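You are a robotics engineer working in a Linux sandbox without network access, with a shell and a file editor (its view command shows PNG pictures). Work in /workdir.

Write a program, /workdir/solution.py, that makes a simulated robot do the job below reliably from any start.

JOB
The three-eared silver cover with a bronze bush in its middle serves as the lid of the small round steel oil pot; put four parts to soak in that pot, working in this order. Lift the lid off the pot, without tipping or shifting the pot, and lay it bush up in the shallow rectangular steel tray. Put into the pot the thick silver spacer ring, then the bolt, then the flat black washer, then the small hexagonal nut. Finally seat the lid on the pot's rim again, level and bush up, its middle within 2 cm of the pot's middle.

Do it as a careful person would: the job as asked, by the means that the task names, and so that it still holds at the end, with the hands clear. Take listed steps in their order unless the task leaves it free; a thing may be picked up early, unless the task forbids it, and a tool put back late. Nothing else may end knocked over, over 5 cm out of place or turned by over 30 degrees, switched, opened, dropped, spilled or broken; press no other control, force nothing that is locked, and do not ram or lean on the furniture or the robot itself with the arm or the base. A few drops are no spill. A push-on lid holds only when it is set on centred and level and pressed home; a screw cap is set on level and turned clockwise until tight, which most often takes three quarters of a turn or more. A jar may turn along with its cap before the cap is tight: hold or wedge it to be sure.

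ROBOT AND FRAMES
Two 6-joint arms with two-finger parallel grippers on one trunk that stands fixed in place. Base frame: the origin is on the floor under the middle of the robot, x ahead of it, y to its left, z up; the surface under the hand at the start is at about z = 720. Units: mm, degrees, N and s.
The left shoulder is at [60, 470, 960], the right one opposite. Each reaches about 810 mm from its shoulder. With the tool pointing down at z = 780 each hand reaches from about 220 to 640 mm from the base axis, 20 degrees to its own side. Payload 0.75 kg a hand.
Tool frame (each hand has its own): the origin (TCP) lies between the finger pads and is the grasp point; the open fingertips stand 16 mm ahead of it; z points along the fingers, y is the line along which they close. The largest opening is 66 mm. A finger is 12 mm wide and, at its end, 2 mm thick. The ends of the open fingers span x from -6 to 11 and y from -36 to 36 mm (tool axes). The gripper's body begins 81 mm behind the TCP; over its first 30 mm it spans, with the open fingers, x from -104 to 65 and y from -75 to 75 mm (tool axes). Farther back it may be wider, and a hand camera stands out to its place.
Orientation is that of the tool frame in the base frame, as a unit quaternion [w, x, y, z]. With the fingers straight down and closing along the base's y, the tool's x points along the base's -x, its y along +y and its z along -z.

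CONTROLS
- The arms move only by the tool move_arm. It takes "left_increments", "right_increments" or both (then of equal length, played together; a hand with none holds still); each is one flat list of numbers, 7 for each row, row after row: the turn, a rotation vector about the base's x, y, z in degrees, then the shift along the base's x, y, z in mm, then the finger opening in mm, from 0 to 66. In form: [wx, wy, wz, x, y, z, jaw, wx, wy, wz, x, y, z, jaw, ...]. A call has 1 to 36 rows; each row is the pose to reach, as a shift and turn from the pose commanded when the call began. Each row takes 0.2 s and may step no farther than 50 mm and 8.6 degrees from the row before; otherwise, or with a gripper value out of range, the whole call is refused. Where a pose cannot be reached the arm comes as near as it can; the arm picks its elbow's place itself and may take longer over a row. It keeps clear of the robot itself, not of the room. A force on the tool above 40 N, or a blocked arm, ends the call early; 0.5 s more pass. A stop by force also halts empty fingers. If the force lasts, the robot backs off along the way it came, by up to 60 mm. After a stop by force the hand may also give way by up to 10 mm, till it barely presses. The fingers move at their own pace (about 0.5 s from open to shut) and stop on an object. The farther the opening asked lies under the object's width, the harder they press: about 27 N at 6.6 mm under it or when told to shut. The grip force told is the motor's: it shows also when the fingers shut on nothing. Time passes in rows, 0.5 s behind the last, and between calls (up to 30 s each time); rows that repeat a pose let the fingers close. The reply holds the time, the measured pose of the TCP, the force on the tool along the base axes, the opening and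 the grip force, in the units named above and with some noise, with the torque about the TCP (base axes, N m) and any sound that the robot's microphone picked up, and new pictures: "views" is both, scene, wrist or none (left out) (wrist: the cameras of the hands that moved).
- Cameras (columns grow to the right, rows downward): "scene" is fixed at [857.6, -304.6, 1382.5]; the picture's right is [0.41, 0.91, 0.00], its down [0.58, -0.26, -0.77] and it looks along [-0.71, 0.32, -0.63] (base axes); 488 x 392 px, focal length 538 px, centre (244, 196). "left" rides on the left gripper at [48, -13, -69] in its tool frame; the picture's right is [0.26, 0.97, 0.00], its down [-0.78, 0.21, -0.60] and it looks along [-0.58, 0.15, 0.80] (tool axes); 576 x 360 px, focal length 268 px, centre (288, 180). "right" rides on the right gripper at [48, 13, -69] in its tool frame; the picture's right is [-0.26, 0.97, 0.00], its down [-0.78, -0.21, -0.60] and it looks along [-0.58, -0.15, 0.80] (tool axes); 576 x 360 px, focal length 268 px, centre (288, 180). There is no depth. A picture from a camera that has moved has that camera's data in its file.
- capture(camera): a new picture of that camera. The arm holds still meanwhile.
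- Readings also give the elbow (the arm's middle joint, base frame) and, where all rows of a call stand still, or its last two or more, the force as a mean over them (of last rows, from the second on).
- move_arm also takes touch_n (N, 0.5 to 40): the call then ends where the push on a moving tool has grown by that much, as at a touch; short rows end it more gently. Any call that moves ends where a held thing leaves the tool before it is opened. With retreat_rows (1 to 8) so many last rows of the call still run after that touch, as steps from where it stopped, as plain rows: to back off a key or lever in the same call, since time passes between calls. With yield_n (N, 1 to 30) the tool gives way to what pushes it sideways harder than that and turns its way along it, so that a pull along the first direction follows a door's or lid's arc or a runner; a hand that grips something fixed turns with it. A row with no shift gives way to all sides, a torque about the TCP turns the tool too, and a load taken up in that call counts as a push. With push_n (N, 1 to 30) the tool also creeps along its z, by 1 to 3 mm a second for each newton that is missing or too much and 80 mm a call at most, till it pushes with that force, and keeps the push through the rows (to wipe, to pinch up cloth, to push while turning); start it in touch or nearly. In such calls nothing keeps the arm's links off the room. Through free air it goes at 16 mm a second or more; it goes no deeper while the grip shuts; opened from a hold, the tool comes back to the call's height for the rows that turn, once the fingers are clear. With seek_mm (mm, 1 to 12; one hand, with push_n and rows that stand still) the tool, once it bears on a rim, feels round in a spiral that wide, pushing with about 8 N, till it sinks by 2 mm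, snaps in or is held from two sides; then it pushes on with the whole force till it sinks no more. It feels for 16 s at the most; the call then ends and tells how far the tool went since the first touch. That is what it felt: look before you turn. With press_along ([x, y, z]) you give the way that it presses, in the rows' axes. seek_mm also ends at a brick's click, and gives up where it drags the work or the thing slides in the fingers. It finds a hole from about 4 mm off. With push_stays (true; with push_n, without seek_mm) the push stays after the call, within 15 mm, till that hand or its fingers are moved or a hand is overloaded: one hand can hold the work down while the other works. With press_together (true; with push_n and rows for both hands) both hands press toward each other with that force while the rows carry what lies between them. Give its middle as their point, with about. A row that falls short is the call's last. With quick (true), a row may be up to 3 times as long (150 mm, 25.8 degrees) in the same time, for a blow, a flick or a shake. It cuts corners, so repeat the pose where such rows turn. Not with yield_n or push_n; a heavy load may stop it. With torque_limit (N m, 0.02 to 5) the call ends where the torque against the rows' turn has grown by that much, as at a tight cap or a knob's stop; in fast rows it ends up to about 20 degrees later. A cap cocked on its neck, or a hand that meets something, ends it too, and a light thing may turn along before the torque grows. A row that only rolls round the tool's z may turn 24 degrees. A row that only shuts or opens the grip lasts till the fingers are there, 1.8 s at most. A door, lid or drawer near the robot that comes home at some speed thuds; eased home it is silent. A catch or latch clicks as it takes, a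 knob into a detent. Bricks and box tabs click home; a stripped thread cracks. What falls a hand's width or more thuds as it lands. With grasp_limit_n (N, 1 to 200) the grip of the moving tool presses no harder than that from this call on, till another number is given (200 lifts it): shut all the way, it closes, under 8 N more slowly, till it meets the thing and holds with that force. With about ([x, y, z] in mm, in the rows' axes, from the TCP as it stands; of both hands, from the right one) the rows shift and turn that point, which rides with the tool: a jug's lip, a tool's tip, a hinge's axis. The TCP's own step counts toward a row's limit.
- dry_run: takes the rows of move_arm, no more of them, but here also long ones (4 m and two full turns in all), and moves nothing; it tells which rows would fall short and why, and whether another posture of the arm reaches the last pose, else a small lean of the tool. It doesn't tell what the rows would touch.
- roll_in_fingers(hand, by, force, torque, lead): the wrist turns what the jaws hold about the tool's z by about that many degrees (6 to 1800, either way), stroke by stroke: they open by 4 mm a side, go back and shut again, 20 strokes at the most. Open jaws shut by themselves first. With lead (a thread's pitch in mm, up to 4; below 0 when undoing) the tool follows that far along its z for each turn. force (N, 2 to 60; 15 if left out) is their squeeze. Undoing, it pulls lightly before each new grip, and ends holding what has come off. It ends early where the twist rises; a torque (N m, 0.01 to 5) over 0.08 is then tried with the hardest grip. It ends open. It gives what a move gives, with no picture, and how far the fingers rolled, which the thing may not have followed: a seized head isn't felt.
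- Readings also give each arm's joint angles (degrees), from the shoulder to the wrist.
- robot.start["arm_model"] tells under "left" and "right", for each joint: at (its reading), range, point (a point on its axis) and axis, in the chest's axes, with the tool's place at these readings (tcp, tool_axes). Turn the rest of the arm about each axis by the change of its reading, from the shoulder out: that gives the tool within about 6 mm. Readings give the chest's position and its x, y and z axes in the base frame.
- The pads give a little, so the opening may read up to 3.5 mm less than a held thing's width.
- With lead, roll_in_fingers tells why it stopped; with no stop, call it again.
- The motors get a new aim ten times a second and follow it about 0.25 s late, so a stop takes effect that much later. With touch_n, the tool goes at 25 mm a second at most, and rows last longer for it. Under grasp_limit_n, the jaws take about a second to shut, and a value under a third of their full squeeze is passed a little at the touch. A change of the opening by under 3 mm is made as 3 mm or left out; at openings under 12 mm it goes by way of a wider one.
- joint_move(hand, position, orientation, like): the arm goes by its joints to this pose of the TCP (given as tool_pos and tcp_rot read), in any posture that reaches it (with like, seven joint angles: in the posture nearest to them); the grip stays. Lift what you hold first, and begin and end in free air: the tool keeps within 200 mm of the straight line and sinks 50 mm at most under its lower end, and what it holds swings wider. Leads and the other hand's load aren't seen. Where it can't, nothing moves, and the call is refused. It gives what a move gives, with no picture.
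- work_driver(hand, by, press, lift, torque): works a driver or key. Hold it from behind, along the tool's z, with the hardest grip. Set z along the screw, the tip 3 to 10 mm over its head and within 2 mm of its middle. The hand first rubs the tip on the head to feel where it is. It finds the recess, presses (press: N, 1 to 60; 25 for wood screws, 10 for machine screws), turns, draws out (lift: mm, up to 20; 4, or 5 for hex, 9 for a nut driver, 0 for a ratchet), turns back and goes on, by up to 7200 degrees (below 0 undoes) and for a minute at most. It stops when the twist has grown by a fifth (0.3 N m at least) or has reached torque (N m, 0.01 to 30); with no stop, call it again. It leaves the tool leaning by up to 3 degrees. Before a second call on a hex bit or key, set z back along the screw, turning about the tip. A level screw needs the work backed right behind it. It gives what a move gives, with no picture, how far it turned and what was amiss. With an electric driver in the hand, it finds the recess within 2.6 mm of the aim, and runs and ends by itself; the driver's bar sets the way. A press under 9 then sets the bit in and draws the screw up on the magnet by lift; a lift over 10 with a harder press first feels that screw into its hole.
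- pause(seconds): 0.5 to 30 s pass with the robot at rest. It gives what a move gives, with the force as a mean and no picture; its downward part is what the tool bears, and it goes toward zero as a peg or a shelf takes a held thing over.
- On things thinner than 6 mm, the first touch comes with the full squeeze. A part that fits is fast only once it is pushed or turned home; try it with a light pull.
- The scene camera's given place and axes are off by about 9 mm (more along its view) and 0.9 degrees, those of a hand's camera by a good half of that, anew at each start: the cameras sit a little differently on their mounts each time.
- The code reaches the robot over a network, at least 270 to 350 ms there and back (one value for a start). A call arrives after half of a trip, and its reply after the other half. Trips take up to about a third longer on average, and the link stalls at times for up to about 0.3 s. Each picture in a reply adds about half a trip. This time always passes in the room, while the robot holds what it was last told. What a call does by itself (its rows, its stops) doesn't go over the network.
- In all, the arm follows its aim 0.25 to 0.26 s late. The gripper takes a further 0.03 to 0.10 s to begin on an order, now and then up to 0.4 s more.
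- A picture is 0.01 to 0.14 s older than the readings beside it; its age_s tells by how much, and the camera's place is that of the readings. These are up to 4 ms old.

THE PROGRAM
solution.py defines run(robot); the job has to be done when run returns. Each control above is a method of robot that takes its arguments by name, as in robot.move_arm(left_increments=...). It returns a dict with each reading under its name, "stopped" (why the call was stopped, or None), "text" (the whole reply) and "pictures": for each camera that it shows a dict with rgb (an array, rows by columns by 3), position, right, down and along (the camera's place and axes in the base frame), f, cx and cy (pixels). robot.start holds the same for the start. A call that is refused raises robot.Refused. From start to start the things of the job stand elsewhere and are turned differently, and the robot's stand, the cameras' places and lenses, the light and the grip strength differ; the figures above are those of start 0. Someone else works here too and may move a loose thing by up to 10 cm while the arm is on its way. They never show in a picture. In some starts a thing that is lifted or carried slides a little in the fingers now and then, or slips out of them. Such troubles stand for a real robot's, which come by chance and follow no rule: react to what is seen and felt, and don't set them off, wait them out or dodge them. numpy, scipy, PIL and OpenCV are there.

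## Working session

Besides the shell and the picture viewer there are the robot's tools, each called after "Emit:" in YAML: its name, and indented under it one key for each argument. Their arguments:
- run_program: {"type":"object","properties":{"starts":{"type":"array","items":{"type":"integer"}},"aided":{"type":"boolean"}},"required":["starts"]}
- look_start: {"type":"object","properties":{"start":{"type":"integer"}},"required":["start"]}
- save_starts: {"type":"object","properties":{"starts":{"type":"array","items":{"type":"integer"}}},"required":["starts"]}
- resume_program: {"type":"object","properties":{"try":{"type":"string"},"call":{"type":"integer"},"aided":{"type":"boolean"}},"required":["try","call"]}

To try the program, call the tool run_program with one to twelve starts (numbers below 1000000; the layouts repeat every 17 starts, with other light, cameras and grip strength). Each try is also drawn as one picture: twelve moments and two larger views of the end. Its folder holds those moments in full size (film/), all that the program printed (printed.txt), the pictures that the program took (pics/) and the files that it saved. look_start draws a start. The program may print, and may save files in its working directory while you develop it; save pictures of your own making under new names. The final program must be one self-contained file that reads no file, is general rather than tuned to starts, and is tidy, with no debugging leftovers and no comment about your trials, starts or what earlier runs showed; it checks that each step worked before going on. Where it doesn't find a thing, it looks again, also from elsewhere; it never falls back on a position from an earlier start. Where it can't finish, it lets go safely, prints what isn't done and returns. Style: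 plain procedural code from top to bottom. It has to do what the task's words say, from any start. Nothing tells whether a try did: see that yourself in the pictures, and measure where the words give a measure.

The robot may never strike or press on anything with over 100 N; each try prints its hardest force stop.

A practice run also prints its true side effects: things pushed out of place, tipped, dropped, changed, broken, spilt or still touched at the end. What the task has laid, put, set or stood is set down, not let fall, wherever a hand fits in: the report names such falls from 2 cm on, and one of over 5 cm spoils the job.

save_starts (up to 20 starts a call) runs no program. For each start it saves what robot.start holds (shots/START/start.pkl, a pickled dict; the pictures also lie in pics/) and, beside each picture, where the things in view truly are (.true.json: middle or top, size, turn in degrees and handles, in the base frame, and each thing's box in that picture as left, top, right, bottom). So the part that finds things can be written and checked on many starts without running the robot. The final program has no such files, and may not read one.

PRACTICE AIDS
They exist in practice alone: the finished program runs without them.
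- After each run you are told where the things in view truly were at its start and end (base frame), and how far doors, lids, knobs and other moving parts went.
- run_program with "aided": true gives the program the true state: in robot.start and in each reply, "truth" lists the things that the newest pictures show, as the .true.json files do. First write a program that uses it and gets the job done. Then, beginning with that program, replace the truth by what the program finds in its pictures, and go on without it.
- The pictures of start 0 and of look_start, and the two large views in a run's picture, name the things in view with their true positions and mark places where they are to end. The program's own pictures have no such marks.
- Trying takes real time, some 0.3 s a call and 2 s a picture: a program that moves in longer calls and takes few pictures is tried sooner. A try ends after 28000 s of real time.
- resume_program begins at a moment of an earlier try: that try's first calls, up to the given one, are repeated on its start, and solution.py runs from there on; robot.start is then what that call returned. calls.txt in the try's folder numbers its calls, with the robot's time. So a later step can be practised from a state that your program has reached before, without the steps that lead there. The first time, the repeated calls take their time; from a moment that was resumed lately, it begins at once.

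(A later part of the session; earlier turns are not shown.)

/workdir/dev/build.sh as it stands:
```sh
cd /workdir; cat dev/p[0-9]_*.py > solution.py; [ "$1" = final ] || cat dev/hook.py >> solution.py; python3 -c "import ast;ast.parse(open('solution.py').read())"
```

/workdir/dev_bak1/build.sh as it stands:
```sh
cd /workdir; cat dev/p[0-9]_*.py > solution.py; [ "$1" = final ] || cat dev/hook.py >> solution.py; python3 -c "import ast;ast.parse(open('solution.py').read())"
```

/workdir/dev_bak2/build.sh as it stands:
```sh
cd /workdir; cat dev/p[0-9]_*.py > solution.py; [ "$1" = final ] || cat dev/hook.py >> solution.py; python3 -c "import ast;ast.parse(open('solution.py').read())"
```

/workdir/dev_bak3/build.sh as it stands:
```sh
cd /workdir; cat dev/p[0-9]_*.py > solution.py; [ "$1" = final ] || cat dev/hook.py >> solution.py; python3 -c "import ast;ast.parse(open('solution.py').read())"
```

Emit:
run_program:
  starts: [152,166,163,161,157,165]
  aided: true

```text
start 152: the program ran to its end; ended at 572 s after 262 calls; force stops 0; side effects: none; picture: runs/032_start152/film.png
truly, at the start (base frame, mm): bearing end cover middle [545.0, -21.0, 780.0], turned -135.0 degrees; steel drip tray top [620.0, 227.0, 723.0], turned -119.0 degrees; steel spacer middle [520.0, -113.0, 728.0], turned -149.0 degrees; assembly oil pot middle [545.0, -21.0, 745.0], turned -135.0 degrees; bolt middle [344.0, -211.0, 729.0], turned -67.0 degrees; black steel washer middle [437.0, -44.0, 721.0], turned -119.0 degrees; nut middle [361.0, 66.0, 724.0], turned -87.0 degrees; gauge power key middle [423.0, -395.0, 855.0], slid to -0.0 (shut 0.0, open 2.0); gauge lifting lever middle [404.0, -438.0, 858.0], turned to -0.0 degrees (shut 0.0, open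 60.0); gauge plunger middle [431.0, -403.0, 801.0], slid to -0.0 (shut 0.0, open 37.0); bronze bush middle [545.0, -21.0, 791.0], slid to 0.0 (shut 0.0, open 11.0); black clamp lever middle [643.0, -106.0, 794.0], turned to 0.0 degrees (shut 0.0, open 90.0); steel drip tray middle [620.0, 227.0, 732.0], turned -119.0 degrees; bolts drawer middle [294.0, -181.0, 597.0], slid to 0.0 (shut 0.0, open 360.0)
truly, at the end (base frame, mm): bearing end cover middle [551.0, -23.0, 780.0], turned -124.0 degrees; steel drip tray top [620.0, 227.0, 723.0], turned -120.0 degrees; assembly oil pot middle [545.0, -20.0, 745.0], turned -135.0 degrees; bolt middle [542.0, -19.0, 748.0], turned -142.0 degrees; black steel washer middle [564.0, -35.0, 735.0], turned -148.0 degrees; nut middle [556.0, -20.0, 748.0], turned -142.0 degrees; gauge power key middle [423.0, -395.0, 855.0], slid to -0.0 (shut 0.0, open 2.0); gauge lifting lever middle [404.0, -438.0, 858.0], turned to -0.0 degrees (shut 0.0, open 60.0); gauge plunger middle [431.0, -403.0, 801.0], slid to -0.0 (shut 0.0, open 37.0); press ram middle [233.0, -728.0, 926.0], slid to 0.0 (shut 0.0, open 45.0); steel drip tray middle [620.0, 227.0, 732.0], turned -120.0 degrees; bolts drawer middle [294.0, -181.0, 597.0], slid to 0.0 (shut 0.0, open 360.0); bronze bush middle [551.0, -23.0, 791.0], slid to 0.0 (shut 0.0, open 11.0); black clamp lever middle [643.0, -106.0, 794.0], turned to 0.0 degrees (shut 0.0, open 90.0)
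truly, parts that move: gauge power key slides from 0 (shut) to 2 (open) mm: -0 at the start, -0 to -0 on the way, -0 at the end; gauge lifting lever turns from 0 (shut) to 60 (open) degrees: -0 at the start, -0 to -0 on the way, -0 at the end; gauge plunger slides from 0 (shut) to 37 (open) mm: -0 at the start, -0 to -0 on the way, -0 at the end; bronze bush slides from 0 (shut) to 11 (open) mm: 0 at the start, 0 to 0 on the way, 0 at the end; black clamp lever turns from 0 (shut) to 90 (open) degrees: 0 at the start, 0 to 0 on the way, 0 at the end; bolts drawer slides from 0 (shut) to 360 (open) mm: 0 at the start, 0 to 0 on the way, 0 at the end; press ram slides from 0 (shut) to 45 (open) mm: 0 at the start, 0 to 0 on the way, 0 at the end; red air valve turns from 0 (shut) to 90 (open) degrees: 90 at the start, 90 to 90 on the way, 90 at the end
The four parts are in the pot and the lid is back on it.

start 166: the program ran to its end; ended at 574 s after 261 calls; force stops 0; side effects: none; picture: runs/032_start166/film.png
truly, at the start (base frame, mm): bearing end cover middle [529.0, 34.0, 780.0], turned -135.0 degrees; steel drip tray top [558.0, 227.0, 723.0], turned 55.0 degrees; steel spacer middle [407.0, -95.0, 728.0], turned -144.0 degrees; assembly oil pot middle [529.0, 34.0, 745.0], turned -135.0 degrees; bolt middle [342.0, -153.0, 729.0], turned -102.0 degrees; black steel washer middle [411.0, 15.0, 721.0], turned -48.0 degrees; nut middle [450.0, 129.0, 724.0], turned -82.0 degrees; gauge power key middle [423.0, -324.0, 855.0], slid to -0.0 (shut 0.0, open 2.0); gauge lifting lever middle [404.0, -367.0, 858.0], turned to -0.0 degrees (shut 0.0, open 60.0); gauge plunger middle [431.0, -332.0, 801.0], slid to -0.0 (shut 0.0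, open 37.0); bronze bush middle [529.0, 34.0, 791.0], slid to 0.0 (shut 0.0, open 11.0); black clamp lever middle [643.0, -36.0, 794.0], turned to 0.0 degrees (shut 0.0, open 90.0); steel drip tray middle [558.0, 227.0, 732.0], turned 55.0 degrees
truly, at the end (base frame, mm): bearing end cover middle [532.0, 30.0, 780.0], turned -137.0 degrees; steel drip tray top [558.0, 227.0, 723.0], turned 56.0 degrees; assembly oil pot middle [529.0, 34.0, 745.0], turned -135.0 degrees; gauge lifting lever middle [404.0, -367.0, 858.0], turned to -0.0 degrees (shut 0.0, open 60.0); gauge power key middle [423.0, -324.0, 855.0], slid to -0.0 (shut 0.0, open 2.0); gauge plunger middle [431.0, -332.0, 801.0], slid to -0.0 (shut 0.0, open 37.0); press ram middle [233.0, -658.0, 926.0], slid to 0.0 (shut 0.0, open 45.0); steel drip tray middle [558.0, 227.0, 732.0], turned 56.0 degrees; bronze bush middle [532.0, 30.0, 791.0], slid to 0.0 (shut 0.0, open 11.0); red degreaser wick tin middle [615.0, -516.0, 744.0], turned -135.0 degrees
truly, parts that move: gauge power key slides from 0 (shut) to 2 (open) mm: -0 at the start, -0 to -0 on the way, -0 at the end; gauge lifting lever turns from 0 (shut) to 60 (open) degrees: -0 at the start, -0 to -0 on the way, -0 at the end; gauge plunger slides from 0 (shut) to 37 (open) mm: -0 at the start, -0 to -0 on the way, -0 at the end; bronze bush slides from 0 (shut) to 11 (open) mm: 0 at the start, 0 to 0 on the way, 0 at the end; black clamp lever turns from 0 (shut) to 90 (open) degrees: 0 at the start, 0 to 0 on the way, 0 at the end; bolts drawer slides from 0 (shut) to 360 (open) mm: 0 at the start, 0 to 0 on the way, 0 at the end; red air valve turns from 0 (shut) to 90 (open) degrees: 90 at the start, 90 to 90 on the way, 90 at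 the end; plugs drawer slides from 0 (shut) to 360 (open) mm: 0 at the start, 0 to 0 on the way, 0 at the end
The four parts are in the pot and the lid is back on it.

start 163: the program ran to its end; ended at 569 s after 265 calls; force stops 0; side effects: none; picture: runs/032_start163/film.png
truly, at the start (base frame, mm): bearing end cover middle [490.0, 50.0, 780.0], turned -90.0 degrees; steel drip tray top [419.0, 252.0, 723.0], turned -88.0 degrees; steel spacer middle [357.0, -92.0, 728.0], turned 5.0 degrees; assembly oil pot middle [490.0, 50.0, 745.0], turned -90.0 degrees; bolt middle [412.0, -280.0, 729.0], turned 12.0 degrees; black steel washer middle [354.0, -2.0, 721.0], turned 162.0 degrees; nut middle [387.0, 76.0, 724.0], turned -100.0 degrees; bronze bush middle [490.0, 50.0, 791.0], slid to 0.0 (shut 0.0, open 11.0); steel drip tray middle [419.0, 252.0, 732.0], turned -88.0 degrees; black clamp lever middle [680.0, 29.0, 794.0], turned to 0.0 degrees (shut 0.0, open 90.0); red air valve middle [696.0, 170.0, 794.0], turned to 90.0 degrees (shut 0.0, open 90.0); plugs drawer middle [486.0, 230.0, 597.0], slid to 0.0 (shut 0.0, open 360.0); taper roller bearing middle [600.0, 370.0, 735.0], turned 0.0 degrees
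truly, at the end (base frame, mm): bearing end cover middle [493.0, 48.0, 780.0], turned -86.0 degrees; steel drip tray top [419.0, 252.0, 723.0], turned -88.0 degrees; assembly oil pot middle [490.0, 50.0, 745.0], turned -90.0 degrees; steel drip tray middle [419.0, 252.0, 732.0], turned -88.0 degrees; taper roller bearing middle [600.0, 370.0, 735.0], turned 0.0 degrees; bronze bush middle [493.0, 48.0, 791.0], slid to 0.0 (shut 0.0, open 11.0); taper roller bearing middle [600.0, 450.0, 735.0], turned -30.0 degrees; gauge power key middle [728.0, -330.0, 855.0], slid to -0.0 (shut 0.0, open 2.0); bolts drawer middle [486.0, -270.0, 597.0], slid to 0.0 (shut 0.0, open 360.0); gauge lifting lever middle [745.0, -374.0, 858.0], turned to -0.0 degrees (shut 0.0, open 60.0); red air valve middle [696.0, 170.0, 794.0], turned to 90.0 degrees (shut 0.0, open 90.0); blue parts tray middle [650.0, 490.0, 729.0], turned -90.0 degrees
truly, parts that move: bronze bush slides from 0 (shut) to 11 (open) mm: 0 at the start, 0 to 0 on the way, 0 at the end; black clamp lever turns from 0 (shut) to 90 (open) degrees: 0 at the start, 0 to 0 on the way, 0 at the end; red air valve turns from 0 (shut) to 90 (open) degrees: 90 at the start, 90 to 90 on the way, 90 at the end; plugs drawer slides from 0 (shut) to 360 (open) mm: 0 at the start, 0 to 0 on the way, 0 at the end; bolts drawer slides from 0 (shut) to 360 (open) mm: 0 at the start, 0 to 0 on the way, 0 at the end; gauge power key slides from 0 (shut) to 2 (open) mm: -0 at the start, -0 to -0 on the way, -0 at the end; gauge plunger slides from 0 (shut) to 37 (open) mm: -0 at the start, -0 to -0 on the way, -0 at the end; gauge lifting lever turns from 0 (shut) to 60 (open) degrees: -0 at the start, -0 to -0 on the way, -0 at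 the end
The four parts are in the pot and the lid is back on it.

start 161: the program ran to its end; ended at 659 s after 290 calls; force stops 0; side effects: none; picture: runs/032_start161/film.png
truly, at the start (base frame, mm): bearing end cover middle [334.0, 50.0, 780.0], turned -90.0 degrees; steel drip tray top [274.0, 230.0, 723.0], turned -90.0 degrees; steel spacer middle [315.0, -75.0, 728.0], turned -30.0 degrees; assembly oil pot middle [334.0, 50.0, 745.0], turned -90.0 degrees; bolt middle [365.0, -169.0, 729.0], turned 144.0 degrees; black steel washer middle [267.0, 45.0, 721.0], turned -82.0 degrees; nut middle [256.0, 112.0, 724.0], turned -119.0 degrees; red air valve middle [546.0, 170.0, 794.0], turned to 90.0 degrees (shut 0.0, open 90.0); bronze bush middle [334.0, 50.0, 791.0], slid to 0.0 (shut 0.0, open 11.0); black clamp lever middle [530.0, 29.0, 794.0], turned to 0.0 degrees (shut 0.0, open 90.0); steel drip tray middle [274.0, 230.0, 732.0], turned -90.0 degrees; taper roller bearing middle [444.0, 370.0, 735.0], turned 0.0 degrees; bearing outer ring middle [539.0, 368.0, 732.0], turned -90.0 degrees; taper roller bearing middle [444.0, 450.0, 735.0], turned -30.0 degrees; bearing outer ring middle [539.0, 448.0, 732.0], turned -90.0 degrees; blue parts tray middle [494.0, 490.0, 729.0], turned -90.0 degrees
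truly, at the end (base frame, mm): bearing end cover middle [341.0, 48.0, 780.0], turned -77.0 degrees; steel drip tray top [274.0, 230.0, 723.0], turned -90.0 degrees; assembly oil pot middle [338.0, 49.0, 745.0], turned -87.0 degrees; gauge power key middle [578.0, -330.0, 855.0], slid to -0.0 (shut 0.0, open 2.0); steel drip tray middle [274.0, 230.0, 732.0], turned -90.0 degrees; gauge lifting lever middle [595.0, -374.0, 858.0], turned to -0.0 degrees (shut 0.0, open 60.0); gauge plunger middle [590.0, -330.0, 801.0], slid to -0.0 (shut 0.0, open 37.0); red air valve middle [546.0, 170.0, 794.0], turned to 90.0 degrees (shut 0.0, open 90.0); bronze bush middle [341.0, 48.0, 791.0], slid to 0.0 (shut 0.0, open 11.0); black clamp lever middle [530.0, 29.0, 794.0], turned to 0.0 degrees (shut 0.0, open 90.0)
truly, parts that move: red air valve turns from 0 (shut) to 90 (open) degrees: 90 at the start, 90 to 90 on the way, 90 at the end; bronze bush slides from 0 (shut) to 11 (open) mm: 0 at the start, 0 to 0 on the way, 0 at the end; black clamp lever turns from 0 (shut) to 90 (open) degrees: 0 at the start, 0 to 0 on the way, 0 at the end; gauge power key slides from 0 (shut) to 2 (open) mm: -0 at the start, -0 to -0 on the way, -0 at the end; gauge lifting lever turns from 0 (shut) to 60 (open) degrees: -0 at the start, -0 to -0 on the way, -0 at the end; gauge plunger slides from 0 (shut) to 37 (open) mm: -0 at the start, -0 to -0 on the way, -0 at the end; bolts drawer slides from 0 (shut) to 360 (open) mm: 0 at the start, 0 to 0 on the way, 0 at the end
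The four parts are in the pot and the lid is back on it.

start 157: the program ran to its end; ended at 623 s after 267 calls; force stops 0; side effects: none; picture: runs/032_start157/film.png
truly, at the start (base frame, mm): bearing end cover middle [400.0, -86.0, 780.0], turned -90.0 degrees; steel drip tray top [288.0, 150.0, 723.0], turned -55.0 degrees; steel spacer middle [369.0, -196.0, 728.0], turned 71.0 degrees; assembly oil pot middle [400.0, -86.0, 745.0], turned -90.0 degrees; bolt middle [249.0, -168.0, 729.0], turned -143.0 degrees; black steel washer middle [326.0, -128.0, 721.0], turned 158.0 degrees; nut middle [313.0, -186.0, 724.0], turned -35.0 degrees; bronze bush middle [400.0, -86.0, 791.0], slid to 0.0 (shut 0.0, open 11.0); black clamp lever middle [530.0, -71.0, 794.0], turned to 0.0 degrees (shut 0.0, open 90.0); red air valve middle [546.0, 70.0, 794.0], turned to 90.0 degrees (shut 0.0, open 90.0); steel drip tray middle [288.0, 150.0, 732.0], turned -55.0 degrees; taper roller bearing middle [510.0, 234.0, 735.0], turned 0.0 degrees; gauge power key middle [578.0, -430.0, 855.0], slid to -0.0 (shut 0.0, open 2.0); gauge lifting lever middle [595.0, -474.0, 858.0], turned to -0.0 degrees (shut 0.0, open 60.0); bearing outer ring middle [605.0, 232.0, 732.0], turned -90.0 degrees; taper roller bearing middle [510.0, 314.0, 735.0], turned -30.0 degrees
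truly, at the end (base frame, mm): bearing end cover middle [402.0, -84.0, 780.0], turned -91.0 degrees; steel drip tray top [288.0, 150.0, 723.0], turned -55.0 degrees; assembly oil pot middle [401.0, -85.0, 745.0], turned -90.0 degrees; bolt middle [405.0, -82.0, 747.0], turned -100.0 degrees; black steel washer middle [404.0, -84.0, 751.0], turned -169.0 degrees; nut middle [403.0, -88.0, 756.0], turned -30.0 degrees; gauge power key middle [578.0, -430.0, 855.0], slid to -0.0 (shut 0.0, open 2.0); taper roller bearing middle [510.0, 314.0, 735.0], turned -30.0 degrees; bronze bush middle [402.0, -84.0, 791.0], slid to 0.0 (shut 0.0, open 11.0); steel drip tray middle [288.0, 150.0, 732.0], turned -55.0 degrees; taper roller bearing middle [510.0, 394.0, 735.0], turned -60.0 degrees; gauge lifting lever middle [595.0, -474.0, 858.0], turned to -0.0 degrees (shut 0.0, open 60.0); taper roller bearing middle [510.0, 234.0, 735.0], turned 0.0 degrees; gauge plunger middle [590.0, -430.0, 801.0], slid to -0.0 (shut 0.0, open 37.0); blue parts tray middle [560.0, 354.0, 729.0], turned -90.0 degrees; black clamp lever middle [530.0, -71.0, 794.0], turned to 0.0 degrees (shut 0.0, open 90.0)
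truly, parts that move: bronze bush slides from 0 (shut) to 11 (open) mm: 0 at the start, 0 to 0 on the way, 0 at the end; black clamp lever turns from 0 (shut) to 90 (open) degrees: 0 at the start, 0 to 0 on the way, 0 at the end; red air valve turns from 0 (shut) to 90 (open) degrees: 90 at the start, 90 to 90 on the way, 90 at the end; gauge power key slides from 0 (shut) to 2 (open) mm: -0 at the start, -0 to -0 on the way, -0 at the end; gauge lifting lever turns from 0 (shut) to 60 (open) degrees: -0 at the start, -0 to -0 on the way, -0 at the end; gauge plunger slides from 0 (shut) to 37 (open) mm: -0 at the start, -0 to -0 on the way, -0 at the end; bolts drawer slides from 0 (shut) to 360 (open) mm: 0 at the start, 0 to 0 on the way, 0 at the end; plugs drawer slides from 0 (shut) to 360 (open) mm: 0 at the start, 0 to 0 on the way, 0 at the end
The four parts are in the pot and the lid is back on it.

start 165: the program ran to its end; ended at 600 s after 268 calls; force stops 0; side effects: none; picture: runs/032_start165/film.png
truly, at the start (base frame, mm): bearing end cover middle [400.0, -50.0, 780.0], turned -90.0 degrees; steel drip tray top [320.0, 248.0, 723.0], turned 173.0 degrees; steel spacer middle [529.0, -179.0, 728.0], turned 159.0 degrees; assembly oil pot middle [400.0, -50.0, 745.0], turned -90.0 degrees; bolt middle [283.0, -133.0, 729.0], turned -47.0 degrees; black steel washer middle [255.0, -244.0, 721.0], turned -4.0 degrees; nut middle [334.0, -131.0, 724.0], turned -124.0 degrees; bronze bush middle [400.0, -50.0, 791.0], slid to 0.0 (shut 0.0, open 11.0); red air valve middle [596.0, 70.0, 794.0], turned to 90.0 degrees (shut 0.0, open 90.0); steel drip tray middle [320.0, 248.0, 732.0], turned 173.0 degrees; black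 clamp lever middle [580.0, -71.0, 794.0], turned to 0.0 degrees (shut 0.0, open 90.0); taper roller bearing middle [510.0, 270.0, 735.0], turned 0.0 degrees; gauge power key middle [628.0, -430.0, 855.0], slid to -0.0 (shut 0.0, open 2.0); gauge lifting lever middle [645.0, -474.0, 858.0], turned to -0.0 degrees (shut 0.0, open 60.0); taper roller bearing middle [510.0, 350.0, 735.0], turned -30.0 degrees; gauge plunger middle [640.0, -430.0, 801.0], slid to -0.0 (shut 0.0, open 37.0)
truly, at the end (base frame, mm): bearing end cover middle [402.0, -47.0, 780.0], turned -102.0 degrees; steel drip tray top [320.0, 248.0, 723.0], turned 173.0 degrees; assembly oil pot middle [400.0, -49.0, 745.0], turned -91.0 degrees; bolt middle [402.0, -43.0, 747.0], turned 19.0 degrees; nut middle [396.0, -60.0, 747.0], turned -120.0 degrees; steel drip tray middle [320.0, 248.0, 732.0], turned 173.0 degrees; taper roller bearing middle [510.0, 350.0, 735.0], turned -30.0 degrees; taper roller bearing middle [510.0, 270.0, 735.0], turned 0.0 degrees; taper roller bearing middle [510.0, 430.0, 735.0], turned -60.0 degrees; gauge power key middle [628.0, -430.0, 855.0], slid to -0.0 (shut 0.0, open 2.0); bronze bush middle [402.0, -47.0, 791.0], slid to 0.0 (shut 0.0, open 11.0); blue parts tray middle [560.0, 390.0, 729.0], turned -90.0 degrees; taper roller bearing middle [510.0, 510.0, 735.0], turned -90.0 degrees; gauge lifting lever middle [645.0, -474.0, 858.0], turned to -0.0 degrees (shut 0.0, open 60.0); bearing outer ring middle [605.0, 348.0, 732.0], turned -90.0 degrees; gauge plunger middle [640.0, -430.0, 801.0], slid to -0.0 (shut 0.0, open 37.0)
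truly, parts that move: bronze bush slides from 0 (shut) to 11 (open) mm: 0 at the start, 0 to 0 on the way, 0 at the end; red air valve turns from 0 (shut) to 90 (open) degrees: 90 at the start, 90 to 90 on the way, 90 at the end; black clamp lever turns from 0 (shut) to 90 (open) degrees: 0 at the start, 0 to 0 on the way, 0 at the end; gauge power key slides from 0 (shut) to 2 (open) mm: -0 at the start, -0 to -0 on the way, -0 at the end; gauge lifting lever turns from 0 (shut) to 60 (open) degrees: -0 at the start, -0 to -0 on the way, -0 at the end; gauge plunger slides from 0 (shut) to 37 (open) mm: -0 at the start, -0 to -0 on the way, -0 at the end; bolts drawer slides from 0 (shut) to 360 (open) mm: 0 at the start, 0 to 0 on the way, 0 at the end; plugs drawer slides from 0 (shut) to 360 (open) mm: 0 at the start, 0 to 0 on the way, 0 at the end
The four parts are in the pot and the lid is back on it.
```

```bash
cd /workdir && python3 dev/audit.py 032; grep -h "find pot \[1\].* 30 " runs/032_*/trace.txt | sed 's/.*\[1\] //' | python3 -c "
import sys,re,numpy as np
for l in sys.stdin:
    m=re.match(r'\[(.*?)\].*-> (None|pot\[(.*?)\] y0 s(\S+))',l); a=np.array(m[1].split(),float)
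    print('%.1f/%s'%(np.linalg.norm(np.array(m[3].split(),float)-a),m[4]) if m[3] else 'None',end=' ')
"; echo; grep -n -B4 -A2 "oil pot" runs/032_start161/trace.txt | cut -c1-150 | head -40
```

```text
152   lid off 7 dz 0 tilt 0 | s r9 z732 fall 29 | b r3 z748 fall 9 | w r24 z735 fall 21 | n r11 z748 fall 9 | slips 0 t 566.3 
157   lid off 1 dz 0 tilt 0 | s r1 z732 fall 24 | b r5 z747 fall 1 | w r3 z751 fall 0 | n r4 z756 fall 1 | slips 0 t 616.8 
161   lid off 3 dz 0 tilt 0 | s r7 z732 fall 20 | b r3 z748 fall 2 | w r25 z736 fall 19 | n r30 z734 fall 24 | slips 1 t 652.9 
      177 409.6    MOVED assembly oil pot [338.0, 49.0, 745.0] yaw -87.0 tilt 0 from [335.0, 50.0, 745.0], hand 59 away
      177 409.6 STOP stopped in row 5 (left hand): the held thing left the tool; the commanded pose is now the measured one
      178 414.2 take left washer [272.6  44.8 720.8   0.    6.    0. ] -> False 
163   lid off 4 dz 0 tilt 0 | s r6 z732 fall 20 | b r2 z746 fall 10 | w r17 z741 fall 11 | n r18 z748 fall 7 | slips 0 t 563.6 
165   lid off 3 dz 0 tilt 0 | s r3 z732 fall 23 | b r6 z747 fall 3 | w r13 z741 fall 10 | n r12 z747 fall 9 | slips 0 t 593.2 
166   lid off 5 dz 0 tilt 0 | s r13 z732 fall 20 | b r17 z731 fall 31 | w r7 z741 fall 8 | n r8 z746 fall 4 | slips 0 t 568.2 
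1.7/0.57 1.4/0.56 1.0/0.47 1.0/0.48 3.2/0.59 3.6/0.39 3.4/0.49 3.7/0.45 3.3/0.39 3.1/0.50 1.8/0.52 2.1/0.59 4.6/0.52 4.4/0.52 1.6/0.57 1.2/0.53 1.0/0.51 1.1/0.53 1.1/0.56 0.6/0.56 4.7/0.50 1.0/0.48 4.1/0.43 4.2/0.43 3.9/0.55 6.0/0.44 1.6/0.55 5.6/0.44 5.3/0.42 5.1/0.45 
177-173 405.4 lower left [271.7  44.9 719.8   0.    6.    0. ] -> 2.2 miss [ 2.2 -2.   2.2] w 40.0 F [ 2. -3.  4.]
178-174 406.9 lower left [271.7  44.9 717.7   0.    6.    0. ] -> 3.0 miss [ 2.  -1.2  3. ] w 40.1 F [ 1. -1. 11.]
179-174 406.9 feel_down left [271.7  44.9 711.2   0.    6.    0. ] 3 -> True miss [ 2.  -1.2  3. ] w 40.1 F [ 1. -1. 11.]
180-176 409.6 set_jaw left 0 -> None miss [ 2.  -1.8  3.3] w 23.4 F [-2.  1. -0.]
181:177 409.6    MOVED assembly oil pot [338.0, 49.0, 745.0] yaw -87.0 tilt 0 from [335.0, 50.0, 745.0], hand 59 away
182-177 409.6    truth black steel washer [286.0, 36.0, 721.0] yaw -56.0 tilt 0 
183-177 409.6 STOP stopped in row 5 (left hand): the held thing left the tool; the commanded pose is now the measured one
```

```bash
cd /workdir && bash dev/build.sh final && cp solution.py good_v5.py && diff good_v4.py good_v5.py; awk 'length>120' solution.py; python3 -m py_compile solution.py; python3 -c "print([s%17 for s in (2010,13013,24021,35027,46031,57040,68047,79052,90058,101064,112071,123080)])"
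```

```text
860c860
<         return seen is not None and np.linalg.norm(seen.place - known.place) < 7
---
>         return seen is not None and np.linalg.norm(seen.place - known.place) < 10
1111c1111,1113
<     if not seen or np.linalg.norm(seen.place - pot) > 8:
---
>     if seen and np.linalg.norm(seen.place - pot) < 8:
>         note(seen)
>     elif not still_there("pot", watch(other(hand), pot + [0, 0, POT_HEIGHT])):     # the part may hide the rim
1113d1114
<     note(seen)
[4, 8, 0, 7, 12, 5, 13, 2, 9, 16, 7, 0]
```

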